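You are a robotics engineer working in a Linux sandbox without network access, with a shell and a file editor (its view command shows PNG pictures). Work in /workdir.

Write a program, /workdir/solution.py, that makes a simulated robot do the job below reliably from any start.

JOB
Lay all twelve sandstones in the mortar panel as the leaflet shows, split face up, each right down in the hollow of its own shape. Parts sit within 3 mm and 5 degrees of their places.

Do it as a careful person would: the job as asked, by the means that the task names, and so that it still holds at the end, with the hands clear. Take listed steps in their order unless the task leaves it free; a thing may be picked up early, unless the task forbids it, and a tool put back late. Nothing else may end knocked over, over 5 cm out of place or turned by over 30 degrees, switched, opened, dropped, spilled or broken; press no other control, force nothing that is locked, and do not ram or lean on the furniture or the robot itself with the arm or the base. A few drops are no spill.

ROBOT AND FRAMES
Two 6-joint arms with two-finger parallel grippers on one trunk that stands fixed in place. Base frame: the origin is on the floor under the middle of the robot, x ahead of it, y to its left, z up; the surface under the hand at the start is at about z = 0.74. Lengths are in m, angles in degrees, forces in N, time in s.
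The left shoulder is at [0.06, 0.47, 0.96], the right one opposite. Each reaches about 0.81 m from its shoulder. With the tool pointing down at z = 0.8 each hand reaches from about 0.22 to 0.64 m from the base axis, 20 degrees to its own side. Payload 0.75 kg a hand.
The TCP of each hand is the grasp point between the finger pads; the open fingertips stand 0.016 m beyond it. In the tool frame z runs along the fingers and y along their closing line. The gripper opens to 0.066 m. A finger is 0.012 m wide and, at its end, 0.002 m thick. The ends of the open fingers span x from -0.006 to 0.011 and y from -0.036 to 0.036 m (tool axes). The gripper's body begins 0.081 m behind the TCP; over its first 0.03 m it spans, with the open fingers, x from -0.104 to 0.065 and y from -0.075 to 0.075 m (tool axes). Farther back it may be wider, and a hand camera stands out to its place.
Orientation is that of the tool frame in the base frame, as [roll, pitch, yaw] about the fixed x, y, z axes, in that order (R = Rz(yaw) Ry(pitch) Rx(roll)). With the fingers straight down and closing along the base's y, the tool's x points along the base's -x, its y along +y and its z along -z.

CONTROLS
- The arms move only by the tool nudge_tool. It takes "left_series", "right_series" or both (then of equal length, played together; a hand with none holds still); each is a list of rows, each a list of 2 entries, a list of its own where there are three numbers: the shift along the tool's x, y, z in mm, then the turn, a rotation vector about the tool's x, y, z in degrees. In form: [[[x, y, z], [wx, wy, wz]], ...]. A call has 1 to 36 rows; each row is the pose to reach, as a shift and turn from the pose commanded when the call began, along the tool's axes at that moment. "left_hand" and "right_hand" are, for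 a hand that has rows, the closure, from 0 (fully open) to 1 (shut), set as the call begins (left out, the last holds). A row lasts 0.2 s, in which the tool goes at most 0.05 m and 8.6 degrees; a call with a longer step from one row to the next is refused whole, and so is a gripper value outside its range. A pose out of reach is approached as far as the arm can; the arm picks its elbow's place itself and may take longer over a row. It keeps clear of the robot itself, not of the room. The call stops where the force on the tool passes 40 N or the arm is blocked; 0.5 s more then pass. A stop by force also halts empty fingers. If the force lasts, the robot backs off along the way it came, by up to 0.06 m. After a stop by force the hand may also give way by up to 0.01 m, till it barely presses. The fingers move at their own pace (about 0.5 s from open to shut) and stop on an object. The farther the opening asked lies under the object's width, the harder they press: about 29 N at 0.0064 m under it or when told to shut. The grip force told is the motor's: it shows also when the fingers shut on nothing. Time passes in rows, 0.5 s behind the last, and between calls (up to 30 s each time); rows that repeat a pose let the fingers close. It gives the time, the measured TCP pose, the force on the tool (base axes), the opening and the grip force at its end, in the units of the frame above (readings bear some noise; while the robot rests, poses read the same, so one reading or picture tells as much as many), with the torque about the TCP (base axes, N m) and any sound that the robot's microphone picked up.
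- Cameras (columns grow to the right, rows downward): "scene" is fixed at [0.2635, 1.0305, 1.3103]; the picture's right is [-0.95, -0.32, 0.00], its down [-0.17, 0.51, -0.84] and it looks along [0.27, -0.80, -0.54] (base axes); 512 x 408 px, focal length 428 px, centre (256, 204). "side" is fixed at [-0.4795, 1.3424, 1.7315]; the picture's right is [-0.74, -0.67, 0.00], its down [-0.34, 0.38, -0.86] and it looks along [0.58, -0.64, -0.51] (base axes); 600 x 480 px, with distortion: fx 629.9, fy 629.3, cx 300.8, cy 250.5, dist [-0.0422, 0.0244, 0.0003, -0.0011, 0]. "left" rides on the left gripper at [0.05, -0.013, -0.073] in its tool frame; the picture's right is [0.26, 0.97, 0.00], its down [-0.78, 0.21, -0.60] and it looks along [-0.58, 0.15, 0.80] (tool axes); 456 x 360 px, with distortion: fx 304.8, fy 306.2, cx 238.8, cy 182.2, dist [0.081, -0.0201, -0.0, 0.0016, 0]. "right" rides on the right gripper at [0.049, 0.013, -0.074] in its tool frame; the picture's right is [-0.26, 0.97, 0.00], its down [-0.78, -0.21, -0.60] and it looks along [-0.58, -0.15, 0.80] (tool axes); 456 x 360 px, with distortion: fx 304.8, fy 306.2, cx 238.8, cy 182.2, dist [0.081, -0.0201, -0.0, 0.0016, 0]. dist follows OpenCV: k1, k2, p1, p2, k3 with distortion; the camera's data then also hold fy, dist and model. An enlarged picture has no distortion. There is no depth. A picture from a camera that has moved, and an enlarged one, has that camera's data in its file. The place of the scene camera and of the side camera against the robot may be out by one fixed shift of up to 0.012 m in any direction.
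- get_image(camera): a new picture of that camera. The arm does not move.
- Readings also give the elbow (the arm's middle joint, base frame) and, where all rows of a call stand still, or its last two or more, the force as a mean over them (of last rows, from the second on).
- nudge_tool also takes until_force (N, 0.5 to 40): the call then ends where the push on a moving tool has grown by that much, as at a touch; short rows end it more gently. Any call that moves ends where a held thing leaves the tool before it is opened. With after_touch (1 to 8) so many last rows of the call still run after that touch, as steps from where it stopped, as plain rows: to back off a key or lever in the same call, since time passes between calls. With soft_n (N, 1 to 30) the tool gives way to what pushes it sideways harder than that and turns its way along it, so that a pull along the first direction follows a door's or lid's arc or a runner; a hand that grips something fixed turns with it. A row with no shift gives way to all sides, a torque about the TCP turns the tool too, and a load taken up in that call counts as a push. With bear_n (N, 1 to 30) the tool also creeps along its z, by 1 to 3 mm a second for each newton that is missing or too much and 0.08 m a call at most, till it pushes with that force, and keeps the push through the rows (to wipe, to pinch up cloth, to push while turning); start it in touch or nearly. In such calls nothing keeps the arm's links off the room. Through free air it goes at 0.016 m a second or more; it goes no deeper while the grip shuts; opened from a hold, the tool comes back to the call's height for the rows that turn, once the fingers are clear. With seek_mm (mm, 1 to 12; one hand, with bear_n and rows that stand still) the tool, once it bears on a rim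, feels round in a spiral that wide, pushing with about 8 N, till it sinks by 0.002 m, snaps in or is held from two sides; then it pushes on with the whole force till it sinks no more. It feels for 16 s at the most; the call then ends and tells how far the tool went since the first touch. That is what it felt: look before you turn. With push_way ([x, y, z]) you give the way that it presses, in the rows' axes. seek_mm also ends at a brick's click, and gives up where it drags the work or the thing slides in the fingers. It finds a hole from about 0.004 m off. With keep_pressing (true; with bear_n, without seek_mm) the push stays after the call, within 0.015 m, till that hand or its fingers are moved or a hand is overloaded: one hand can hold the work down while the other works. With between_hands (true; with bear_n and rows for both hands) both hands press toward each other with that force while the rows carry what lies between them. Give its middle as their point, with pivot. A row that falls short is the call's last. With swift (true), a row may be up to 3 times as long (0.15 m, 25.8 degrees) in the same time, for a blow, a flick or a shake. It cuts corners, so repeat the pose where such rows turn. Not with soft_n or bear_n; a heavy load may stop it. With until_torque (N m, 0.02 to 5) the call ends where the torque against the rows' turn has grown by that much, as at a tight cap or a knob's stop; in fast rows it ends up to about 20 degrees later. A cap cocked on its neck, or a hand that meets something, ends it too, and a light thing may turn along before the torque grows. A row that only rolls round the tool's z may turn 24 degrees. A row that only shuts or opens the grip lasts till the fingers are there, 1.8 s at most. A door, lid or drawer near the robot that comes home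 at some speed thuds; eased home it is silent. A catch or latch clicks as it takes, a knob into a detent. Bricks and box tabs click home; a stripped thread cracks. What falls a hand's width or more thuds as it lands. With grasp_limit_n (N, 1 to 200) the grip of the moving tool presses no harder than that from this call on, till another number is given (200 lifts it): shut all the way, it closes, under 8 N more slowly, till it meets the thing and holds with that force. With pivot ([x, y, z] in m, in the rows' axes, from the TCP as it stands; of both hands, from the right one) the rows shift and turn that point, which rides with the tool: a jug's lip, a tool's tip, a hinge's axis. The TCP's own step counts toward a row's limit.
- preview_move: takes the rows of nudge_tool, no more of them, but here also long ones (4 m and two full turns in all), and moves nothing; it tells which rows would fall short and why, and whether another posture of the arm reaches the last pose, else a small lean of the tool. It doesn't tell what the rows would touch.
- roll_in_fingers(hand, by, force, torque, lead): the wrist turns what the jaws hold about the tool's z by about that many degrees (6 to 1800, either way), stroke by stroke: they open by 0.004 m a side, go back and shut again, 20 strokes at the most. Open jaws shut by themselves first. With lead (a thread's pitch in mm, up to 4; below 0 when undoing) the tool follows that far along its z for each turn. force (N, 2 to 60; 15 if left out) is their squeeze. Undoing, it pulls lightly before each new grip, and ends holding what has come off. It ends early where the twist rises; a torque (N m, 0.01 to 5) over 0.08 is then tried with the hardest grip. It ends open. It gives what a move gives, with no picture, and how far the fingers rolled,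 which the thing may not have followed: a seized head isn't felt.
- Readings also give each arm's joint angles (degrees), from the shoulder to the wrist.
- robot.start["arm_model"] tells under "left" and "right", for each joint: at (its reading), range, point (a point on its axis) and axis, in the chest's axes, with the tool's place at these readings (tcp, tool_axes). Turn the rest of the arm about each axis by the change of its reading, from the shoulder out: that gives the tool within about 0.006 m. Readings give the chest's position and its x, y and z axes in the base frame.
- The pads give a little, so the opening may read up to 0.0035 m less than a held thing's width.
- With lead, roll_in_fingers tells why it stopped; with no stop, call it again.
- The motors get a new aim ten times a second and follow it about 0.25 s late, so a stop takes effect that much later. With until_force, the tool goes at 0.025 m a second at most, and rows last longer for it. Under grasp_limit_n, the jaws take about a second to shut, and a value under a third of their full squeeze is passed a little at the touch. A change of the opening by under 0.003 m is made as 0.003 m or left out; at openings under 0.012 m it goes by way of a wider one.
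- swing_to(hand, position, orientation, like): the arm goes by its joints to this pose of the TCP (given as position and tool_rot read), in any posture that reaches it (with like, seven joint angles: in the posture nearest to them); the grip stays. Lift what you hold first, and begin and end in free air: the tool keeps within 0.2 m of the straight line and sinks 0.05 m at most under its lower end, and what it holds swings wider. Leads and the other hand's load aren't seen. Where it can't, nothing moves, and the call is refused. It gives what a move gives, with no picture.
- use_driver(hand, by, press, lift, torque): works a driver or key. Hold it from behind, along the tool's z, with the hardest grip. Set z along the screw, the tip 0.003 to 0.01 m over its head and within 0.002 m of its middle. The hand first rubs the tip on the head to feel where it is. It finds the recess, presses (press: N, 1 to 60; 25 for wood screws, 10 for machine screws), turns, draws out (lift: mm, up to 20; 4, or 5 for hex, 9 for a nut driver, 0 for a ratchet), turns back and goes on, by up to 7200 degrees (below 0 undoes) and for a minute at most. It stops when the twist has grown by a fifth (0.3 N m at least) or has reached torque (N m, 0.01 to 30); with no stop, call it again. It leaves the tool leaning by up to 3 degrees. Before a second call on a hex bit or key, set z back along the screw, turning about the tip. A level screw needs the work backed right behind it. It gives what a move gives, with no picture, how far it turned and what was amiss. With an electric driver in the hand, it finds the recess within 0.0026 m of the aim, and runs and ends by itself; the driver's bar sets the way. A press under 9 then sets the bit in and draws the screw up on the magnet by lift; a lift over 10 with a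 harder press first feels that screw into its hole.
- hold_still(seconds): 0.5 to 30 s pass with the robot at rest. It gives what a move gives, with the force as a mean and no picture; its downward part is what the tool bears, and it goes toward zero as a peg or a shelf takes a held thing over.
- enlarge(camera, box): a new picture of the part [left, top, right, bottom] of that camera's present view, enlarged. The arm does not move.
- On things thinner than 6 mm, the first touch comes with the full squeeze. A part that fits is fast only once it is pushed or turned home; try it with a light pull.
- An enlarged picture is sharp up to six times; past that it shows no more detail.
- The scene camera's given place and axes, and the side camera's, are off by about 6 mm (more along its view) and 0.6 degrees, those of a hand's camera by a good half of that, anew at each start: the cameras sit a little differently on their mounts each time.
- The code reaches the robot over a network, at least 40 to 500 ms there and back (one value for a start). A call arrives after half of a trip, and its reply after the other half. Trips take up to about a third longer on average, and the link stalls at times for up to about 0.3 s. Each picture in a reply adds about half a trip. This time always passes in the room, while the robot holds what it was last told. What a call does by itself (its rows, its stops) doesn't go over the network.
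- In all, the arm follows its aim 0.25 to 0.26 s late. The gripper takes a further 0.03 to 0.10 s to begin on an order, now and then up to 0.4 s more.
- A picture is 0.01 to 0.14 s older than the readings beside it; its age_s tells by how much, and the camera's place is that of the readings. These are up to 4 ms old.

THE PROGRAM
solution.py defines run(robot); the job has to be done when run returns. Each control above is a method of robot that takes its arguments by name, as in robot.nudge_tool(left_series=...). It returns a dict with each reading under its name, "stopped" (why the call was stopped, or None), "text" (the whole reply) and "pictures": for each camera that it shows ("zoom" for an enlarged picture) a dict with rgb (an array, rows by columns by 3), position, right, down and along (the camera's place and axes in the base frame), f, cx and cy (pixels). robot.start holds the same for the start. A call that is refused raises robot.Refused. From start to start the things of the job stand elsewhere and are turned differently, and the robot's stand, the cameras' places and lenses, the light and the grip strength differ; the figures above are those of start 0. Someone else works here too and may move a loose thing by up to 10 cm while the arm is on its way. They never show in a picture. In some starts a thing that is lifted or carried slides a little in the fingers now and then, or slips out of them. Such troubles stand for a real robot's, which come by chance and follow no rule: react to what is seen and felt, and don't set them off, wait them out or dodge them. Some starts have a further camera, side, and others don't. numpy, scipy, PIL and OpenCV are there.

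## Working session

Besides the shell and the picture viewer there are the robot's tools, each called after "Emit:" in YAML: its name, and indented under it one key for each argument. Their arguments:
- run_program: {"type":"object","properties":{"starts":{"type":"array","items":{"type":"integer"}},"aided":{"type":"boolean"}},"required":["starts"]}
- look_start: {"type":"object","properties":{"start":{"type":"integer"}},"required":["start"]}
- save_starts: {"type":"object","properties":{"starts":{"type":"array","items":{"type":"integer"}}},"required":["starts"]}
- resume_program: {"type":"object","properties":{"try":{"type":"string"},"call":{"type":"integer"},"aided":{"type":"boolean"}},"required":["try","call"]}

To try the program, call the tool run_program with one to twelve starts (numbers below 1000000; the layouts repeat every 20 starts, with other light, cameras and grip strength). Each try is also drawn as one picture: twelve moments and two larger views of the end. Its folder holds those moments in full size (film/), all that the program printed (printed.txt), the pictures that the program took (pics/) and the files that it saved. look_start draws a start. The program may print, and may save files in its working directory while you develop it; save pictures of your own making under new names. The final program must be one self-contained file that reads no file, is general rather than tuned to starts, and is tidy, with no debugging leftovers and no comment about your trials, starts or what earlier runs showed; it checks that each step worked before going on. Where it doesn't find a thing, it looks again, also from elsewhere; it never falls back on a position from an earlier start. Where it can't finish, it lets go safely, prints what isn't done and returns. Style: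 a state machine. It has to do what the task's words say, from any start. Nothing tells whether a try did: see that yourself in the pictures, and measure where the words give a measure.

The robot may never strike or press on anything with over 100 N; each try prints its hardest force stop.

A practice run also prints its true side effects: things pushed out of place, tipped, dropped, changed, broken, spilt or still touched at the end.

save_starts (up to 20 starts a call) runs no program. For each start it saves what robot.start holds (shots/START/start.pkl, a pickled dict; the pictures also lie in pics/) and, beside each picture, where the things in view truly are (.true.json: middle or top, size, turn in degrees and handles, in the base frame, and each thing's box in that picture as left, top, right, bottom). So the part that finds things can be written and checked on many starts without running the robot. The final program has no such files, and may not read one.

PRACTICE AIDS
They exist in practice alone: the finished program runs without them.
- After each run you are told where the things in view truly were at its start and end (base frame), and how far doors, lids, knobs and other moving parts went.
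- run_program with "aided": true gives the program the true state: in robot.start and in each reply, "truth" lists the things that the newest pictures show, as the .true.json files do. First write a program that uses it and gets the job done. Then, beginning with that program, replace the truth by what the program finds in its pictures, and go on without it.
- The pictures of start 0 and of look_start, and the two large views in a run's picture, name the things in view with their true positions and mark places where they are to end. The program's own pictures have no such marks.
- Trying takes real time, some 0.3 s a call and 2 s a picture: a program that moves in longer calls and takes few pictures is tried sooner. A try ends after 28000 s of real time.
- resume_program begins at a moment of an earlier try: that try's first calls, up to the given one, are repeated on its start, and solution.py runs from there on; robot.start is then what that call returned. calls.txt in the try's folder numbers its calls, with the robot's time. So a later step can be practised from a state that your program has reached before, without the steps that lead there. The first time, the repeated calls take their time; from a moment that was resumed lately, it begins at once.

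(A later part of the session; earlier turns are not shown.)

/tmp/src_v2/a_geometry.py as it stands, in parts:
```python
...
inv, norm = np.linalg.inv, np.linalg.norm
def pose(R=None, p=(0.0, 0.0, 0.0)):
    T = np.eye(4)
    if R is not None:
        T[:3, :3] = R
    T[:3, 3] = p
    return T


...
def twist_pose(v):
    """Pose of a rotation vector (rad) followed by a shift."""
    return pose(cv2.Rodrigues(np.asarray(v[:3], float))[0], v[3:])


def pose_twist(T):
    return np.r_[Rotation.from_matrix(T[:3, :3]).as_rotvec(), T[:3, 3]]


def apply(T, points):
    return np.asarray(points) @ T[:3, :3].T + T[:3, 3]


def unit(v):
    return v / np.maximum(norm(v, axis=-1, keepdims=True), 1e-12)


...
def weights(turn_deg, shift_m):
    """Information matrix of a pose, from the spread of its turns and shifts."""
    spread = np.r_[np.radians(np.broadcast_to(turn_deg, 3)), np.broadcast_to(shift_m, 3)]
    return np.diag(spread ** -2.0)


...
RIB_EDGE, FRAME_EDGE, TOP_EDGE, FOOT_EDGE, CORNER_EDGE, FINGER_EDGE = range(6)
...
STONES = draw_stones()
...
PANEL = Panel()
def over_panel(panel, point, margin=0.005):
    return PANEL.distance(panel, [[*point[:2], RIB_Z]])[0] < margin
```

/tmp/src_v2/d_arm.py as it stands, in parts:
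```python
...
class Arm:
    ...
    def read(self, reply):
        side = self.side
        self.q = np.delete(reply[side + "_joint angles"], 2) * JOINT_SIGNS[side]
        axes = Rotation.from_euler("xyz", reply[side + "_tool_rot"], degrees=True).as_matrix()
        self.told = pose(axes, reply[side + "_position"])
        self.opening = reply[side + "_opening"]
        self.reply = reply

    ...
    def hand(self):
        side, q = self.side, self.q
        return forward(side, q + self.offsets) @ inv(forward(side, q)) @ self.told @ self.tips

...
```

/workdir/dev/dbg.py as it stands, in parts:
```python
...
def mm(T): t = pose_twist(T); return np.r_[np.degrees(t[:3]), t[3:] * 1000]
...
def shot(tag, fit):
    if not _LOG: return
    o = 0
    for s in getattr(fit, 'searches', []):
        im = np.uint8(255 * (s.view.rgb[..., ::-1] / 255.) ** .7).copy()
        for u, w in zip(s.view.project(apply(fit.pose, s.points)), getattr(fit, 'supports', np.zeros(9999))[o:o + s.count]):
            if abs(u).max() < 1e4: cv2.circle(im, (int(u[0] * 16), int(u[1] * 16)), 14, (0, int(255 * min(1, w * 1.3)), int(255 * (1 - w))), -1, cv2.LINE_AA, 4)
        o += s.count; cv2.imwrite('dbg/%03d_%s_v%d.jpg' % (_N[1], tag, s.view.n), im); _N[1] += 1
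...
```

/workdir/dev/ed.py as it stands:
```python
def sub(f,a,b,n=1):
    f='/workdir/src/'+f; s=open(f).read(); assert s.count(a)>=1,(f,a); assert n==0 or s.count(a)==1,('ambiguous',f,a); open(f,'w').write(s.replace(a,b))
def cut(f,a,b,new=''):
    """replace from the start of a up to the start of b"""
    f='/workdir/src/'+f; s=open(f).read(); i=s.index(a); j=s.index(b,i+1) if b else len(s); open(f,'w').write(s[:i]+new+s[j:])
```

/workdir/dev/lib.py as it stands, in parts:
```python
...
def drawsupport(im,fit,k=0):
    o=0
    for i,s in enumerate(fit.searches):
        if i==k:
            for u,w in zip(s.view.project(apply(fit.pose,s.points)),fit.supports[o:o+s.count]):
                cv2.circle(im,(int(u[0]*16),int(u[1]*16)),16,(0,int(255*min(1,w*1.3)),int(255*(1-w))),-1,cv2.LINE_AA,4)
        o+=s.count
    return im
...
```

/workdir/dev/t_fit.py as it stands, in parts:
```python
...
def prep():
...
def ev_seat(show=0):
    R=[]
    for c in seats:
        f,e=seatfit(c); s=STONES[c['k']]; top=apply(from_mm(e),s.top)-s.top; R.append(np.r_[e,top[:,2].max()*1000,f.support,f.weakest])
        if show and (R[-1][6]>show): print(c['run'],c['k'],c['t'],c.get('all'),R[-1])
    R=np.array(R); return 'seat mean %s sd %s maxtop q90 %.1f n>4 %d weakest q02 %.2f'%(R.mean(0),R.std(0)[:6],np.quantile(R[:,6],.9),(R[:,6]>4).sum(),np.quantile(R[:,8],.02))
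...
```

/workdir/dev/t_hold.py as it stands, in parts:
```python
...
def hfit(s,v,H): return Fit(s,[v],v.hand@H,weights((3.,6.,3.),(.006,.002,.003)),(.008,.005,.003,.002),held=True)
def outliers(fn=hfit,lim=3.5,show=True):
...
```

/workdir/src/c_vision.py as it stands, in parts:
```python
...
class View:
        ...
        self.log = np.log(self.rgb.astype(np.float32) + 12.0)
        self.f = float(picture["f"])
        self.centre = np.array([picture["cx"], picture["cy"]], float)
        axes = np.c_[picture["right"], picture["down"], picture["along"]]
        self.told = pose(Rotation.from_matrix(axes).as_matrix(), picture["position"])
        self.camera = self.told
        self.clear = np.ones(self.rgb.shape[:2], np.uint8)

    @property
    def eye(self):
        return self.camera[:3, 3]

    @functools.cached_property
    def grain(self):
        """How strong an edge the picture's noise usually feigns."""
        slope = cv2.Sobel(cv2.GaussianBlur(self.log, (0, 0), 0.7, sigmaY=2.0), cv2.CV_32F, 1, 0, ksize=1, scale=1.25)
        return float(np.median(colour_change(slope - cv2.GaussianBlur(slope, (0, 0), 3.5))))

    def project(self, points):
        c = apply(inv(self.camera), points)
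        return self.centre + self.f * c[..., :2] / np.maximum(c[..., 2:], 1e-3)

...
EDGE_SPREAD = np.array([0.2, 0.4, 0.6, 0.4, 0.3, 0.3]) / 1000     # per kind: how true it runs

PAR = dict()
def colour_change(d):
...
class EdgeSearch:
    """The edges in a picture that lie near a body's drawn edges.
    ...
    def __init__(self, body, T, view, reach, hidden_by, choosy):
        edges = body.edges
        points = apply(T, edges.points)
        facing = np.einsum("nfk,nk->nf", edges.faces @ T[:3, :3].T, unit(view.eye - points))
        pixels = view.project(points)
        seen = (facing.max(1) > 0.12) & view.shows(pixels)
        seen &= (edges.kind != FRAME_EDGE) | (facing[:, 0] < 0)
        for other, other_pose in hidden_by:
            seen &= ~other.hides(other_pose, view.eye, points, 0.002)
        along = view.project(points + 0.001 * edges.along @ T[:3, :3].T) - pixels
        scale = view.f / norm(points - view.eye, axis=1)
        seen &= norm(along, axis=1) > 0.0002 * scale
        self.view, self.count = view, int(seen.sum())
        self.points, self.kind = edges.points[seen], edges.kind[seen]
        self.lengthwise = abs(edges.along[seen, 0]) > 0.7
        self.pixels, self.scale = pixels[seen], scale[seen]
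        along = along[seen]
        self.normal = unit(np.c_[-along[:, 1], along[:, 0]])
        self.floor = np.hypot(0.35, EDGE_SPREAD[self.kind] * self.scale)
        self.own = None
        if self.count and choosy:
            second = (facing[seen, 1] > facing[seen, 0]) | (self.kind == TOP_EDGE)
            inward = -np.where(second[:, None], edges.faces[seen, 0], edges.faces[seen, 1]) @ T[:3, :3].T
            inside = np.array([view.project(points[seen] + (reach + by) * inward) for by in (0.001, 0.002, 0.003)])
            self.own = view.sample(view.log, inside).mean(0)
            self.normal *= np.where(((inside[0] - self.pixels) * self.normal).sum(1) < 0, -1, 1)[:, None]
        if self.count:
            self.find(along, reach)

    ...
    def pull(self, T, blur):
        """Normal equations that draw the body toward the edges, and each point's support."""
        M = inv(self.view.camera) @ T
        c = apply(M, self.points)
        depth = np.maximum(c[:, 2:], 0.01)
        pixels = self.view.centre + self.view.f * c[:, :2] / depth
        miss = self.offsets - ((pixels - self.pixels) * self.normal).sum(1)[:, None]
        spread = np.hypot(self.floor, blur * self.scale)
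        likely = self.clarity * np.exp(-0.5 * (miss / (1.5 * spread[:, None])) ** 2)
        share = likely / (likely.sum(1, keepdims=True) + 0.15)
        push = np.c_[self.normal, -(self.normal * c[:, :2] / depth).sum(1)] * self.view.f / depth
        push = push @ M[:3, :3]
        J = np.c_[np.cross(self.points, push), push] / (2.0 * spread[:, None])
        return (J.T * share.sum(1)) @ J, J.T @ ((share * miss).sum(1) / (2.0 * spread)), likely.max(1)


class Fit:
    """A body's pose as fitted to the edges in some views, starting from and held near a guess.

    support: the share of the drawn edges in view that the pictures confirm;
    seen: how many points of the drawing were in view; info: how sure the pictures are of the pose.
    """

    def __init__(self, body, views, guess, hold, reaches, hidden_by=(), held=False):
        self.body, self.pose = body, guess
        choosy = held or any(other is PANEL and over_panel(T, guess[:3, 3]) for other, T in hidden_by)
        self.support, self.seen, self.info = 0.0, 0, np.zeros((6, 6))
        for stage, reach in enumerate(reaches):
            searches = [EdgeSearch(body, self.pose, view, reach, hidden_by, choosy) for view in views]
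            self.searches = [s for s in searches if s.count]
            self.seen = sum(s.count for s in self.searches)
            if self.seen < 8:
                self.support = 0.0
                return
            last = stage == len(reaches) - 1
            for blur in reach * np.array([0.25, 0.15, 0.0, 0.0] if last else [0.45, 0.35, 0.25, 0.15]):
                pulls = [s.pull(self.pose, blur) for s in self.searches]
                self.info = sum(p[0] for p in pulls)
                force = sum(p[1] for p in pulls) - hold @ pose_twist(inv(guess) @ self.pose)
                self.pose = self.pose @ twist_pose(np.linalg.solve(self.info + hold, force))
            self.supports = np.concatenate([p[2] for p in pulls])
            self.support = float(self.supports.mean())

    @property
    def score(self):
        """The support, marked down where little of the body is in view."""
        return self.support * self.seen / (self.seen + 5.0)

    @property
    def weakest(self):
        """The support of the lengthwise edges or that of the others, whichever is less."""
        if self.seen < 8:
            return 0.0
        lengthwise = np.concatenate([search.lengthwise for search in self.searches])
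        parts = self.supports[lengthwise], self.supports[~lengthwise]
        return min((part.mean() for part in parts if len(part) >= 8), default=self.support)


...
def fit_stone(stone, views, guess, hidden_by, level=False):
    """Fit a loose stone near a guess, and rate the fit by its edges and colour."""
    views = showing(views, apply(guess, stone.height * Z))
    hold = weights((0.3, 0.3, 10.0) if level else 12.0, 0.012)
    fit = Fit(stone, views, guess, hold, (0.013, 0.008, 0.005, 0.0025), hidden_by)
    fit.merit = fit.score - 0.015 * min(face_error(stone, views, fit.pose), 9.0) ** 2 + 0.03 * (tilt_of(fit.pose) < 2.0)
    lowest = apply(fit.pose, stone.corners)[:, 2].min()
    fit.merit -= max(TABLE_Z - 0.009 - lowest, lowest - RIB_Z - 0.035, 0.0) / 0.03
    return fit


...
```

View /workdir/view/sh.jpg

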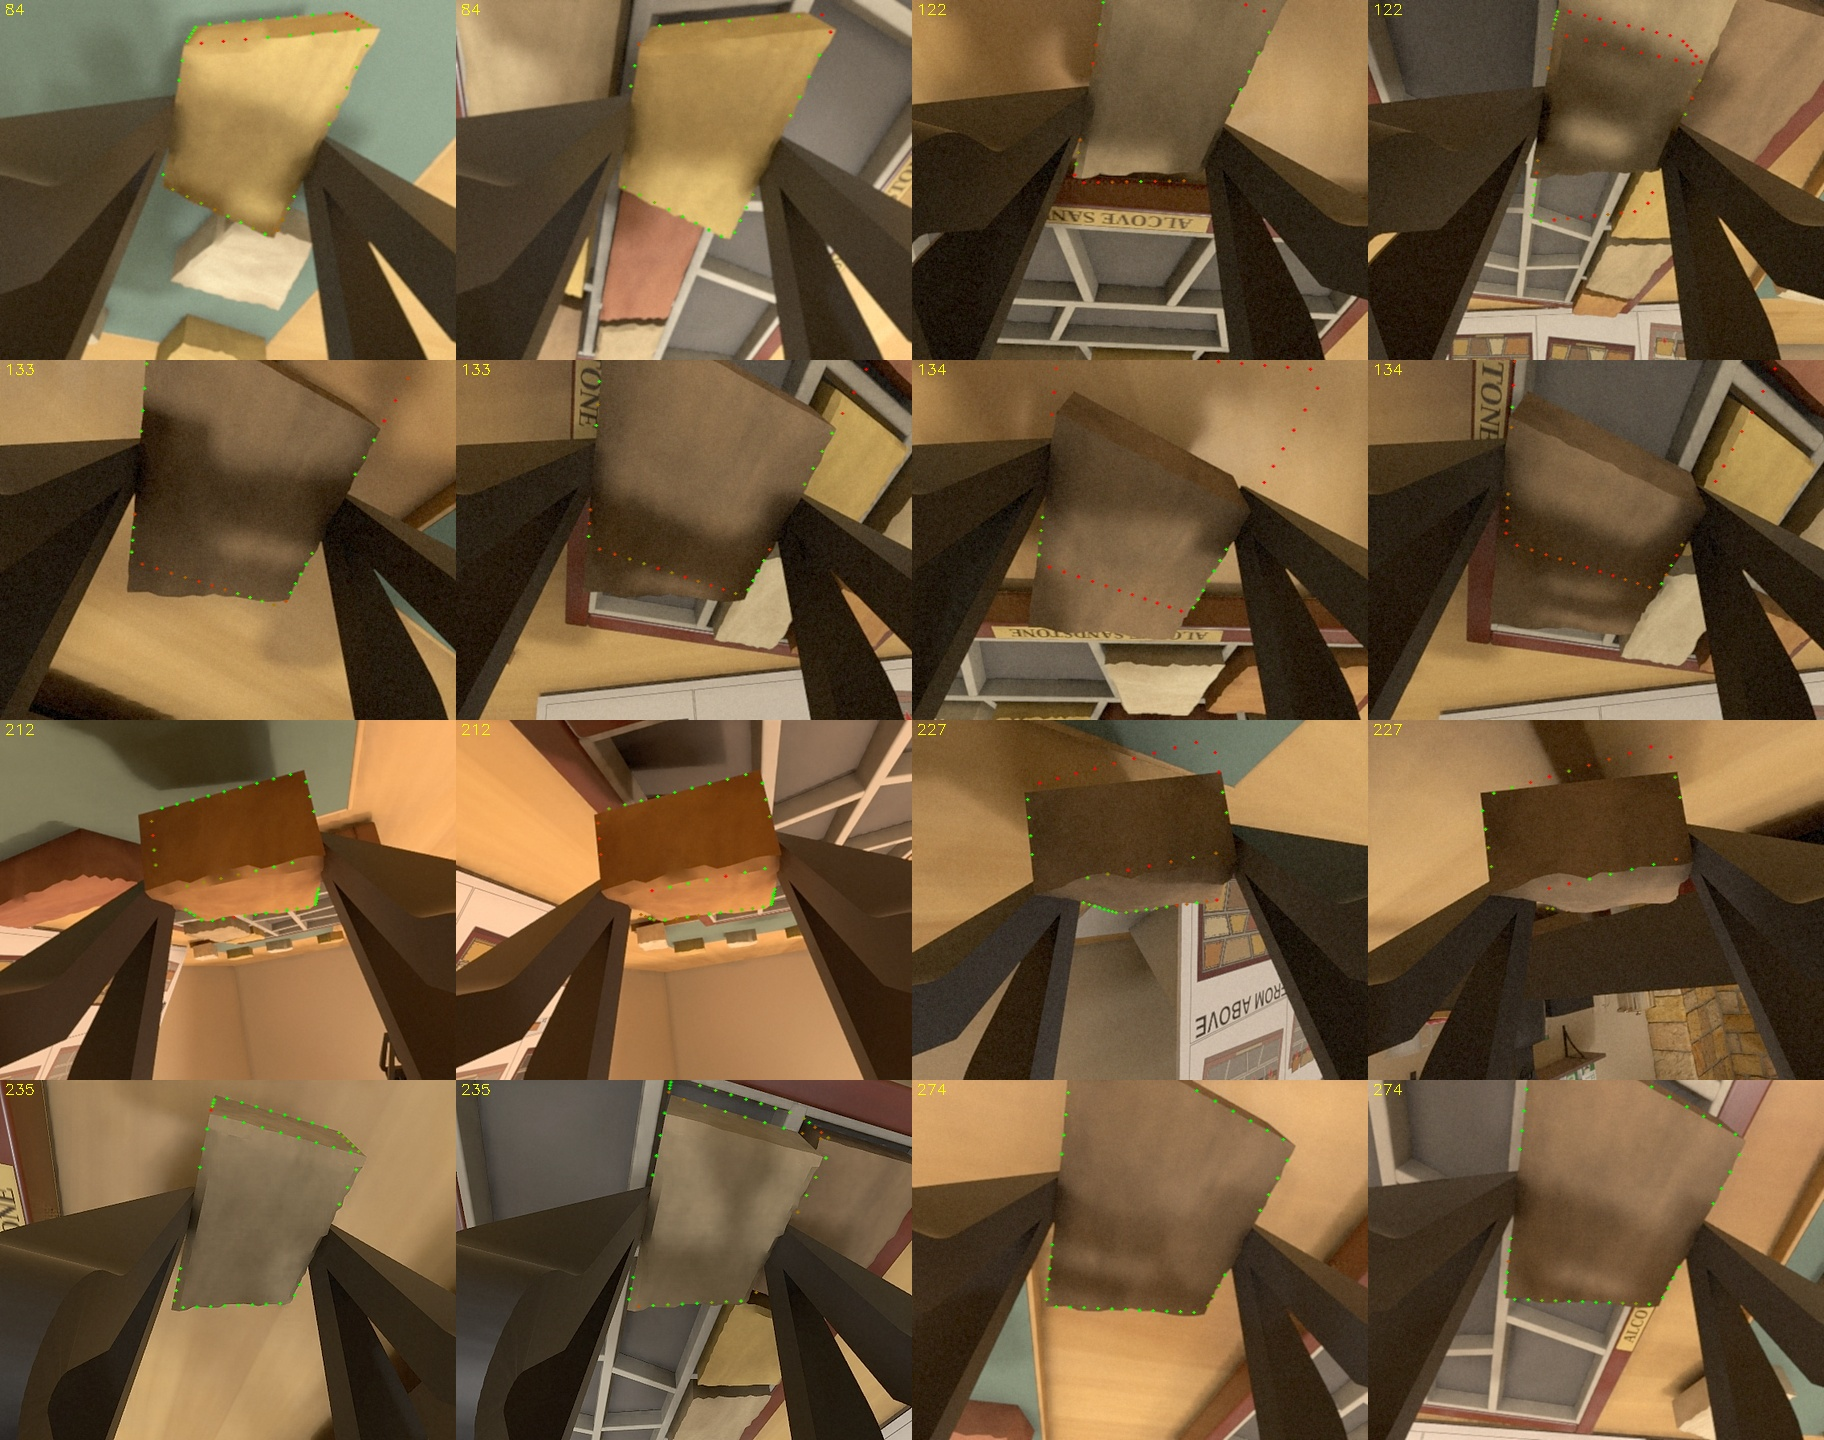

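```bash
cd /workdir/dev && python - <<'E'
from ed import *
sub('c_vision.py','''        along = along[seen]
        self.normal = unit(np.c_[-along[:, 1], along[:, 0]])
        self.floor = np.hypot(0.35, EDGE_SPREAD[self.kind] * self.scale)
''','''        along = along[seen]
        self.normal = unit(np.c_[-along[:, 1], along[:, 0]])
        self.weight = np.minimum(norm(along, axis=1) / (PAR['w'] * self.scale), 1.0)
        rough = ((view.project(points[seen] + PAR['r'] * T[:3, 2]) - self.pixels) * self.normal).sum(1)
        self.floor = np.sqrt(0.35 ** 2 + (EDGE_SPREAD[self.kind] * self.scale) ** 2 + rough ** 2 * (self.kind == TOP_EDGE))
''')
sub('c_vision.py',"PAR = dict()","PAR = dict(w=0.0009, r=0.001, sl=1)")
sub('c_vision.py',"share = likely / (likely.sum(1, keepdims=True) + 0.15)","share = self.weight[:, None] * likely / (likely.sum(1, keepdims=True) + 0.15)")
cut('c_vision.py','class Fit:','    @property\n    def score','''class Fit:
    """A body's pose as fitted to the edges in some views, starting from and held near a guess.

    slack: information on how well the views agree; each may then see the body a little aside.
    support: the share of the drawn edges in view that the pictures confirm;
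    seen: how many points of the drawing were in view; info: how sure the pictures are of the pose.
    """

    def __init__(self, body, views, guess, hold, reaches, hidden_by=(), held=False, slack=weights(0.01, 0.00001)):
        self.body, self.pose = body, guess
        choosy = held or any(other is PANEL and over_panel(T, guess[:3, 3]) for other, T in hidden_by)
        self.support, self.seen, self.info = 0.0, 0, np.zeros((6, 6))
        self.aside = {view: np.zeros(6) for view in views}
        for stage, reach in enumerate(reaches):
            searches = [EdgeSearch(body, self.pose_in(view), view, reach, hidden_by, choosy) for view in views]
            self.searches = [s for s in searches if s.count]
            self.seen = sum(s.count for s in self.searches)
            if self.seen < 8:
                self.support = 0.0
                return
            last = stage == len(reaches) - 1
            for blur in reach * np.array([0.25, 0.15, 0.0, 0.0] if last else [0.45, 0.35, 0.25, 0.15]):
                self.improve(guess, hold, slack, blur)

    def pose_in(self, view):
        return self.pose @ twist_pose(self.aside[view])

    def improve(self, guess, hold, slack, blur):
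        """One step of Gauss and Newton, with each view's share of it eliminated."""
        pulls = [s.pull(self.pose_in(s.view), blur) for s in self.searches]
        self.info, force, parts = np.zeros((6, 6)), -hold @ pose_twist(inv(guess) @ self.pose), []
        for search, (info, pull, _) in zip(self.searches, pulls):
            give = inv(info + slack)
            parts.append((search.view, give @ (pull - slack @ self.aside[search.view]), give @ info))
            self.info += info - info @ parts[-1][2]
            force += pull - info @ parts[-1][1]
        step = np.linalg.solve(self.info + hold, force)
        self.pose = self.pose @ twist_pose(step)
        for view, own, shared in parts:
            self.aside[view] += own - shared @ step
        self.supports = np.concatenate([p[2] for p in pulls])
        self.weight = np.concatenate([s.weight for s in self.searches])
        self.support = float(np.average(self.supports, weights=self.weight))

''')
sub('c_vision.py','''        parts = self.supports[lengthwise], self.supports[~lengthwise]
        return min((part.mean() for part in parts if len(part) >= 8), default=self.support)''','''        return min((np.average(self.supports[part], weights=self.weight[part]) for part in (lengthwise, ~lengthwise)
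                    if self.weight[part].sum() >= 6), default=self.support)''')
sub('c_vision.py',"(0.013, 0.008, 0.005, 0.0025), hidden_by)","(0.013, 0.008, 0.005, 0.0025), hidden_by, slack=weights(0.3 * PAR['sl'], 0.0012 * PAR['sl']))")
s=open('dbg.py').read().replace("s.view.project(apply(fit.pose, s.points))","s.view.project(apply(fit.pose_in(s.view), s.points))");open('dbg.py','w').write(s)
s=open('lib.py').read().replace("s.view.project(apply(fit.pose,s.points))","s.view.project(apply(fit.pose_in(s.view),s.points))");open('lib.py','w').write(s)
E
python - <<'E'
from t_hold import *
prep()
def steep():
    R=[]
    for h in holds:
        p=int(re.search(r'p(-?\d+)',h['grip']).group(1))
        if p>=35 and not h['inpanel']:
            n,v=h['v'][0]; f=hfit(STONES[h['k']],v,h['prior']); R.append(np.r_[mm(inv(v.hand@h['prior'])@f.pose)[[1,2,3,5]],f.support])
    R=np.array(R); print('steep',len(R),'med',np.median(R,0),'mean abs',abs(R).mean(0))
for ch in [dict(w=.00001,r=0),dict(w=.0009,r=0),dict(w=.0009,r=.0007),dict(w=.0009,r=.0012)]:
    PAR.update(ch); print(ch); outliers(show=False); steep(); print(ev_seat())
E
```

```text
{'w': 1e-05, 'r': 0}
vs prior q50/90 [2.22 4.  ] between q50/90 [0.9  2.33] n 18 of 256 support q03 0.4939601765110428
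steep 19 med [ 0.19  0.52 -0.67  0.26  0.69] mean abs [1.46 1.88 4.01 1.   0.66]
seat mean [-0.32 -0.47  0.09  0.1  -0.15 -1.19  0.01  0.85  0.8 ] sd [1.4  1.78 0.51 1.23 0.83 1.1 ] maxtop q90 1.4 n>4 4 weakest q02 0.63
{'w': 0.0009, 'r': 0}
vs prior q50/90 [2.26 4.05] between q50/90 [0.91 2.77] n 18 of 256 support q03 0.4590389674692573
steep 19 med [ 0.8   0.87 -0.48  0.6   0.66] mean abs [1.68 1.51 3.66 1.2  0.62]
seat mean [-0.33 -0.48  0.07  0.1  -0.15 -1.19  0.02  0.86  0.82] sd [1.41 1.78 0.45 1.23 0.83 1.1 ] maxtop q90 1.4 n>4 4 weakest q02 0.64
{'w': 0.0009, 'r': 0.0007}
vs prior q50/90 [2.23 3.75] between q50/90 [0.97 2.83] n 20 of 256 support q03 0.49726355795801713
steep 19 med [ 0.69  0.52 -0.84  1.48  0.64] mean abs [1.46 1.25 2.66 1.63 0.64]
seat mean [-0.32 -0.48  0.07  0.1  -0.15 -1.21  0.01  0.87  0.83] sd [1.43 1.76 0.45 1.22 0.83 1.1 ] maxtop q90 1.4 n>4 4 weakest q02 0.66
{'w': 0.0009, 'r': 0.0012}
vs prior q50/90 [2.21 3.74] between q50/90 [0.93 2.41] n 16 of 256 support q03 0.5237155662502209
steep 19 med [-0.11  0.37 -0.71  1.85  0.69] mean abs [1.59 1.2  2.25 1.92 0.67]
seat mean [-0.31 -0.48  0.07  0.11 -0.14 -1.23 -0.    0.88  0.84] sd [1.45 1.73 0.46 1.2  0.82 1.11] maxtop q90 1.4 n>4 4 weakest q02 0.69
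```

```bash
cd /workdir; ls; ls dev src; wc -l src/*; cat dev/mk.sh
```

```text
__pycache__
dev
notes.txt
pics
runs
shots
solution.py
src
start0
view
dev:
__pycache__
brief.sh
dbg.py
ed.py
fake.py
fitpanel0.py
grid.py
judge.py
kin.py
lib.py
logrob.py
mk.sh
mkcases.py
mont.py
moves.py
only.py
p2.py
p3.py
p4.py
p5.py
p6.py
p7.py
phead.py
probe_lib.py
reach.py
resume.py
section.py
sh.py
smoke.py
sum.py
t_band.py
t_basin.py
t_cal.py
t_col.py
t_f.py
t_finger.py
t_fit.py
t_hold.py
t_insp.py
t_insp2.py
t_mask.py
t_misc.py
t_old.py
t_panel.py
t_plan.py
t_push.py
t_reach2.py
t_rec.py
t_scene.py
t_search.py
t_sep.py
truth.py

src:
a_geometry.py
b_kinematics.py
c_vision.py
d_arm.py
e_table.py
f_plan.py
g_job.py
  258 src/a_geometry.py
  130 src/b_kinematics.py
  384 src/c_vision.py
  249 src/d_arm.py
  101 src/e_table.py
  244 src/f_plan.py
  564 src/g_job.py
 1930 total
#!/bin/bash
# mk.sh [probe.py]: practice build with logging;  mk.sh final: clean build
cd /workdir
if [ "$1" == final ]; then cat src/*.py | grep -v '#dbg$' | sed 's/ as trouble:/:/' > solution.py
else (cat src/*.py; cat dev/dbg.py; [ -n "$1" ] && cat $1) > solution.py; fi
python -c "import solution"
```

```bash
cd /workdir; cat src/a_geometry.py src/b_kinematics.py
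```

```text
"""Lay twelve sandstones in the mortar panel, in the order and places of the leaflet.

Panel and stones are located by fitting their drawings to the edges in the pictures.  The
panel is also the target on which the arms and hand cameras are calibrated.  A state machine
(class Job) fetches, lays and checks one stone after the other.
Lengths are in m and angles in degrees unless a name says otherwise; poses are 4x4 matrices.
"""
import collections
import copy
import functools
import itertools

import cv2
import numpy as np
from scipy.ndimage import gaussian_filter1d
from scipy.optimize import least_squares
from scipy.spatial.transform import Rotation

# ---------------------------------------------------------------------------------------------
# Poses
# ---------------------------------------------------------------------------------------------

X, Y, Z = np.eye(3)
inv, norm = np.linalg.inv, np.linalg.norm


def pose(R=None, p=(0.0, 0.0, 0.0)):
    T = np.eye(4)
    if R is not None:
        T[:3, :3] = R
    T[:3, 3] = p
    return T


def shift(x=0.0, y=0.0, z=0.0):
    return pose(p=(x, y, z))


def rot(axis, angle):
    return cv2.Rodrigues(np.radians(angle) * axis)[0]


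def turn(axis, angle):
    return pose(rot(axis, angle))


def twist_pose(v):
    """Pose of a rotation vector (rad) followed by a shift."""
    return pose(cv2.Rodrigues(np.asarray(v[:3], float))[0], v[3:])


def pose_twist(T):
    return np.r_[Rotation.from_matrix(T[:3, :3]).as_rotvec(), T[:3, 3]]


def apply(T, points):
    return np.asarray(points) @ T[:3, :3].T + T[:3, 3]


def unit(v):
    return v / np.maximum(norm(v, axis=-1, keepdims=True), 1e-12)


def wrap(angle):
    return (angle + 180.0) % 360.0 - 180.0


def yaw_of(T):
    return np.degrees(np.arctan2(T[1, 0] - T[0, 1], T[0, 0] + T[1, 1]))


def tilt_of(T):
    return np.degrees(np.arccos(np.clip(T[2, 2], -1.0, 1.0)))


def flat(x, y, z, yaw):
    return pose(rot(Z, yaw), (x, y, z))


def levelled(T, z=None):
    return flat(T[0, 3], T[1, 3], T[2, 3] if z is None else z, yaw_of(T))


def raised(T, height):
    return shift(z=height) @ T


def about(point, T):
    """The motion T carried out about a point instead of the origin."""
    return shift(*point) @ T @ shift(*-np.asarray(point))


def weights(turn_deg, shift_m):
    """Information matrix of a pose, from the spread of its turns and shifts."""
    spread = np.r_[np.radians(np.broadcast_to(turn_deg, 3)), np.broadcast_to(shift_m, 3)]
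    return np.diag(spread ** -2.0)


def inward_normals(outline):
    along = unit(np.roll(outline, -1, 0) - outline)
    return np.c_[-along[:, 1], along[:, 0]]


def inset(outline, by):
    """Convex, counter-clockwise outline with every side moved inward."""
    n = inward_normals(outline)
    m = np.roll(n, 1, 0)
    return outline + by * (n + m) / (1.0 + (n * m).sum(1))[:, None]


def at_height(outline, z):
    return np.c_[outline, np.full(len(outline), z)]


def rectangle(half_x, half_y):
    return np.array([[-half_x, -half_y], [half_x, -half_y], [half_x, half_y], [-half_x, half_y]])


# ---------------------------------------------------------------------------------------------
# The panel and its stones, as the leaflet draws them
# ---------------------------------------------------------------------------------------------
# Panel frame: origin in the middle of the plane of the mortar ribs, label on the -y side.
# Stone frame: origin in the centre of the underside, axes as the panel's once it is laid.

TABLE_Z = 0.74
BOARD_HEIGHT = 0.012
PANEL_HEIGHT = 0.026
RIB_Z = TABLE_Z + PANEL_HEIGHT
HOLLOW_DEPTH = 0.013
PANEL_OUTLINE = rectangle(0.176, 0.1025)
FIELD = rectangle(0.162, 0.0885)
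HALF_RIB, HALF_JOINT, SPLIT_RISE = 0.003, 0.006, 0.0006
BED_JOINTS_MM = (88.5, 29.5, -20.5, -88.5)
CROSS_JOINTS_MM = (  # per row: x of each joint at the row's upper and lower side
    ((-71.6, -84.2), (-14.8, 2.9), (106.4, 90.2)),
    ((-100.9, -85.1), (22.0, 6.2), (69.1, 87.3)),
    ((-52.4, -69.4), (-4.2, 10.3), (94.2, 82.0)))
LEAFLET_ROWS = (  # steps 2 to 4: colour and thickness (mm) of each stone
    (("brown", 26), ("yellow", 24), ("beige", 25), ("orange", 26)),
    (("beige", 25), ("red", 26), ("yellow", 24), ("cream", 25)),
    (("orange", 24), ("cream", 25), ("brown", 26), ("yellow", 24)))
TINTS = {  # log of red over green, green over blue and brightness, against the grey of the ribs
    "brown": (0.18, 0.22, -0.59), "yellow": (0.14, 0.48, -0.18), "beige": (0.09, 0.21, -0.2),
    "orange": (0.31, 0.42, -0.4), "red": (0.4, 0.19, -0.52), "cream": (0.04, 0.145, 0.02)}


class Edges:
    """Points along the straight edges of a drawing, with the edges' directions."""

    def __init__(self):
        self.points, self.along = np.zeros((0, 3)), np.zeros((0, 3))
        self.faces, self.kind = np.zeros((0, 2, 3)), np.zeros(0, int)

    def add(self, a, b, faces, kind, spacing):
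        """faces: the outward normals of the two faces that meet in the edge."""
        count = max(2, int(round(norm(b - a) / spacing)))
        t = (np.arange(count)[:, None] + 0.75) / (count + 0.5)
        self.points = np.r_[self.points, a + t * (b - a)]
        self.along = np.r_[self.along, np.tile(unit(b - a), (count, 1))]
        self.faces = np.r_[self.faces, np.tile(faces, (count, 1, 1))]
        self.kind = np.r_[self.kind, np.full(count, kind)]


RIB_EDGE, FRAME_EDGE, TOP_EDGE, FOOT_EDGE, CORNER_EDGE, FINGER_EDGE = range(6)


class Prism:
    """Upright convex body over an outline."""

    def __init__(self, outline, low, high):
        self.outline = outline
        self.foot, self.top = at_height(outline, low), at_height(outline, high)
        self.corners = np.r_[self.foot, self.top]
        self.sides = -at_height(inward_normals(outline), 0.0)
        self.planes = np.r_[self.sides, [Z, -Z]]
        self.offsets = np.r_[(self.sides * self.foot).sum(1), high, -low]

    def distance(self, T, points):
        """About how far the points lie outside the body at pose T (negative: inside)."""
        return (apply(inv(T), points) @ self.planes.T - self.offsets).max(-1)

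    def moved_by(self, change):
        """How far a change of the body's pose moves its corners, at most."""
        return norm(apply(change, self.corners) - self.corners, axis=1).max()

    def hides(self, T, eye, points, margin):
        """Which points the body at pose T hides from the eye."""
        to_body = inv(T)
        eye = apply(to_body, eye)
        rate = (apply(to_body, points) - eye) @ self.planes.T
        rate[abs(rate) < 1e-9] = 1e-9
        t = (self.offsets + margin - self.planes @ eye) / rate
        enter = np.where(rate < 0, t, 0.0).max(1)
        leave = np.where(rate > 0, t, 1.0).min(1)
        return enter < np.minimum(leave, 1.0)


class Stone(Prism):
    def __init__(self, row, column, cell, colour, thickness):
        outline = inset(cell, HALF_JOINT)
        moments = cv2.moments(np.float32(outline * 1000))
        centre = np.array([moments["m10"], moments["m01"]]) / moments["m00"] / 1000
        self.row, self.colour, self.height = row, colour, thickness
        self.name = f"{colour} stone (row {row + 1}, place {column + 1})"
        super().__init__(outline - centre, 0.0, self.height)
        self.seat = shift(*centre, -HOLLOW_DEPTH)
        self.hollow = inset(cell, HALF_RIB)
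        self.width = np.ptp(outline[:, 1])
        self.mid_y = (self.outline[:, 1].min() + self.outline[:, 1].max()) / 2
        self.radius = norm(self.outline, axis=1).max()
        self.mass = 2300.0 * moments["m00"] * 1e-6 * thickness
        self.face = at_height(np.concatenate([self.outline * share for share in (0.2, 0.45, 0.7)]), thickness)
        self.edges = Edges()
        for k, side in enumerate(self.sides):
            n = (k + 1) % 4
            self.edges.add(self.top[k], self.top[n], (side, Z), TOP_EDGE, 0.005)
            self.edges.add(self.foot[k], self.foot[n], (side, -Z), FOOT_EDGE, 0.005)
            self.edges.add(self.foot[n], self.top[n], (side, self.sides[n]), CORNER_EDGE, 0.005)


def draw_stones():
    stones = []
    for row, (joints, kinds) in enumerate(zip(CROSS_JOINTS_MM, LEAFLET_ROWS)):
        upper, lower = BED_JOINTS_MM[row:row + 2]
        ends = [(FIELD[0, 0] * 1000,) * 2, *joints, (FIELD[1, 0] * 1000,) * 2]
        for column, (colour, thickness) in enumerate(kinds):
            left, right = ends[column:column + 2]
            cell = [[left[1], lower], [right[1], lower], [right[0], upper], [left[0], upper]]
            stones.append(Stone(row, column, np.array(cell) / 1000, colour, thickness / 1000 + SPLIT_RISE))
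    return stones


STONES = draw_stones()


class Panel(Prism):
    def __init__(self):
        super().__init__(PANEL_OUTLINE, -PANEL_HEIGHT, 0.0)
        self.edges = Edges()
        for stone in STONES:
            rim = at_height(stone.hollow, 0.0)
            for k, wall in enumerate(at_height(inward_normals(stone.hollow), 0.0)):
                self.edges.add(rim[k], rim[(k + 1) % 4], (wall, Z), RIB_EDGE, 0.008)
        border = at_height(inset(FIELD, -0.0008), 0.0)
        for k, side in enumerate(self.sides):
            n = (k + 1) % 4
            self.edges.add(border[n], border[k], (Z, Z), RIB_EDGE, 0.008)
            self.edges.add(self.top[k], self.top[n], (side, Z), FRAME_EDGE, 0.008)
            self.edges.add(self.foot[k], self.foot[n], (side, -Z), FOOT_EDGE, 0.012)


PANEL = Panel()


def over_panel(panel, point, margin=0.005):
    return PANEL.distance(panel, [[*point[:2], RIB_Z]])[0] < margin


# ---------------------------------------------------------------------------------------------
# Kinematics
# ---------------------------------------------------------------------------------------------
# Joint vectors hold the six joints that move, signed as on the right arm.

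SHOULDER = {"left": np.array([0.0597, 0.4702, 0.9605]), "right": np.array([0.0597, -0.4702, 0.9605])}
UPPER_ARM, FOREARM, HAND = np.array([0.06, 0.0, 0.3]), 0.3, 0.2
JOINT_SIGNS = {"left": np.array([-1, 1, 1, -1, 1, -1]), "right": np.ones(6)}
JOINT_LOW = np.array([-120.0, -60.0, 18.0, -120.0, 12.0, -172.0])
JOINT_HIGH = np.array([120.0, 68.5, 150.0, 120.0, 123.0, 172.0])
HAND_TO_TOOL = np.array([[0.0, 0.0, 1.0], [0.0, 1.0, 0.0], [-1.0, 0.0, 0.0]])
FINGERS_DOWN = pose(np.diag([-1.0, 1.0, -1.0]))


def chain(side, q):
    """Tool pose, and a point on and the direction of every joint's axis."""
    R1 = rot(Z, q[0])
    R2 = R1 @ rot(Y, q[1])
    R3 = R2 @ rot(Y, q[2] - 90.0)
    R4 = R3 @ rot(X, q[3])
    R5 = R4 @ rot(Y, q[4])
    elbow = SHOULDER[side] + R2 @ UPPER_ARM
    wrist = elbow + FOREARM * R3[:, 0]
    tool = pose(R5 @ rot(X, q[5]) @ HAND_TO_TOOL, wrist + HAND * R5[:, 0])
    points = np.array([SHOULDER[side], SHOULDER[side], elbow, wrist, wrist, wrist])
    return tool, points, np.array([Z, R1[:, 1], R1[:, 1], R3[:, 0], R4[:, 1], R5[:, 0]])


def forward(side, q):
    return chain(side, q)[0]


def inverse(side, T):
    """Joints, elbow up, for a tool pose; None if the arm is too short."""
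    wrist = T[:3, 3] - HAND * T[:3, 2] - SHOULDER[side]
    upper, reach = norm(UPPER_ARM), norm(wrist)
    if not 0.1 < reach < upper + FOREARM:
        return None
    crank = np.arctan2(UPPER_ARM[0], UPPER_ARM[2])
    rise = np.arccos((upper ** 2 + reach ** 2 - FOREARM ** 2) / (2 * upper * reach))
    bend = np.arccos((reach ** 2 - upper ** 2 - FOREARM ** 2) / (2 * upper * FOREARM))
    q = np.degrees([np.arctan2(wrist[1], wrist[0]),
                    np.arctan2(norm(wrist[:2]), wrist[2]) - rise - crank, bend + crank])
    M = (rot(Z, q[0]) @ rot(Y, q[1] + q[2] - 90.0)).T @ T[:3, :3] @ HAND_TO_TOOL.T
    return np.r_[q, np.degrees([np.arctan2(M[1, 0], -M[2, 0]), np.arccos(np.clip(M[0, 0], -1, 1)),
                                np.arctan2(M[0, 1], M[0, 2])])]


def within_limits(q, margin=0.0):
    return q is not None and (q > JOINT_LOW + margin).all() and (q < JOINT_HIGH - margin).all()


def hand_pose(point, yaw=0.0, pitch=0.0):
    """Fingers down, camera looking toward yaw; with pitch the fingers lean that way too."""
    return pose(rot(Z, yaw) @ rot(Y, -pitch), point) @ FINGERS_DOWN


def gravity_torque(side, q, load):
    """Torque (N m) that the arm's weight and a load (kg) in the hand put on each joint."""
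    tool, points, axes = chain(side, q)
    masses = ((0.8, (points[1] + points[2]) / 2, 2), (0.8, (points[2] + points[3]) / 2, 3),
              (1.0, (points[3] + tool[:3, 3]) / 2, 6), (load, tool[:3, 3], 6))
    return sum((np.cross(centre - points, -9.81 * mass * Z) * axes).sum(1) * (np.arange(6) < joints)
               for mass, centre, joints in masses)


def path_coordinates(side, q):
    """Wrist x and y, tool height, spin about the vertical (unwrapped) and lean of the hand."""
    tool, points, _ = chain(side, q)
    upright = tool @ FINGERS_DOWN
    rough = q[0] - q[5] - q[3] * np.sin(np.radians(q[1] + q[2] - 90.0))
    spin = rough + wrap(yaw_of(upright) - rough)
    return np.r_[points[3, :2], tool[2, 3], spin, pose_twist(turn(Z, -spin) @ upright)[:2]]


def path_joints(side, coordinates):
    x, y, z, spin, *lean = coordinates
    T = turn(Z, spin) @ twist_pose([*lean, 0, 0, 0, 0]) @ FINGERS_DOWN
    T[:3, 3] = x + HAND * T[0, 2], y + HAND * T[1, 2], z
    return inverse(side, T)


def joint_path(side, start, goal, shares, bow=0.0):
    """Joints on a way that keeps a held stone level.  The wrist goes straight, or bows back."""
    a, b = path_coordinates(side, start), path_coordinates(side, goal)
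    back = np.r_[bow * unit(SHOULDER[side][:2] - (a[:2] + b[:2]) / 2), np.zeros(4)]
    path = [path_joints(side, a + s * (b - a) + 4.0 * s * (1.0 - s) * back) for s in shares]
    if all(within_limits(q, -2.5) for q in path) and abs(np.diff([start, *path], axis=0)).max() < 35.0:
        return path
    raised = np.array([0.0, -100.0 * bow, 0.0, 0.0, 0.0, 0.0])
    return [start + s * (goal - start) + 4.0 * s * (1.0 - s) * raised for s in shares]


# The hand frame has the tool's axes and its origin midway between the fingertips.
FINGERTIPS = np.array([0.0025, 0.0, 0.0136])
FULL_OPENING = 0.066


def finger_section(back):
    """Corners of a finger so far behind its tip; y runs outward from its inner face."""
    return np.array([[x, y, -back] for x in (0.0047 + 0.24 * back, -0.0047 - 0.326 * back)
                     for y in (0.083 * back, 0.0018 + 0.312 * back)])


def both_fingers(points, opening):
    return [(points + [0.0, opening / 2, 0.0]) * [1, way, 1] for way in (-1, 1)]


def lattice(low, high, step):
    axes = [np.linspace(a, b, int(np.ceil((b - a) / step)) + 1) for a, b in zip(low, high)]
    return np.stack(np.meshgrid(*axes), -1).reshape(-1, len(axes))


FINGER = np.concatenate([np.r_[section, (section[:2] + section[2:]) / 2] for section in
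                         map(finger_section, (0.0, 0.004, 0.008, 0.013, 0.02, 0.03, 0.045, 0.068))])
HAND_BODY = np.r_[lattice((-0.107, -0.075, -0.125), (0.063, 0.075, -0.095), 0.03),   # gripper
                  lattice((0.035, -0.025, -0.095), (0.06, 0.025, -0.082), 0.03)]     # camera


class OpenFingers:
    """The edges of the open fingers that their camera sees against the background."""

    def __init__(self):
        self.edges = Edges()
        for tip, root in zip(both_fingers(finger_section(0.0), FULL_OPENING),
                             both_fingers(finger_section(0.03), FULL_OPENING)):
            for a, b in ((tip[0], tip[2]), (tip[1], root[1]), (tip[2], root[2])):
                self.edges.add(a, b, (-Z, -Z), FINGER_EDGE, 0.003)
```

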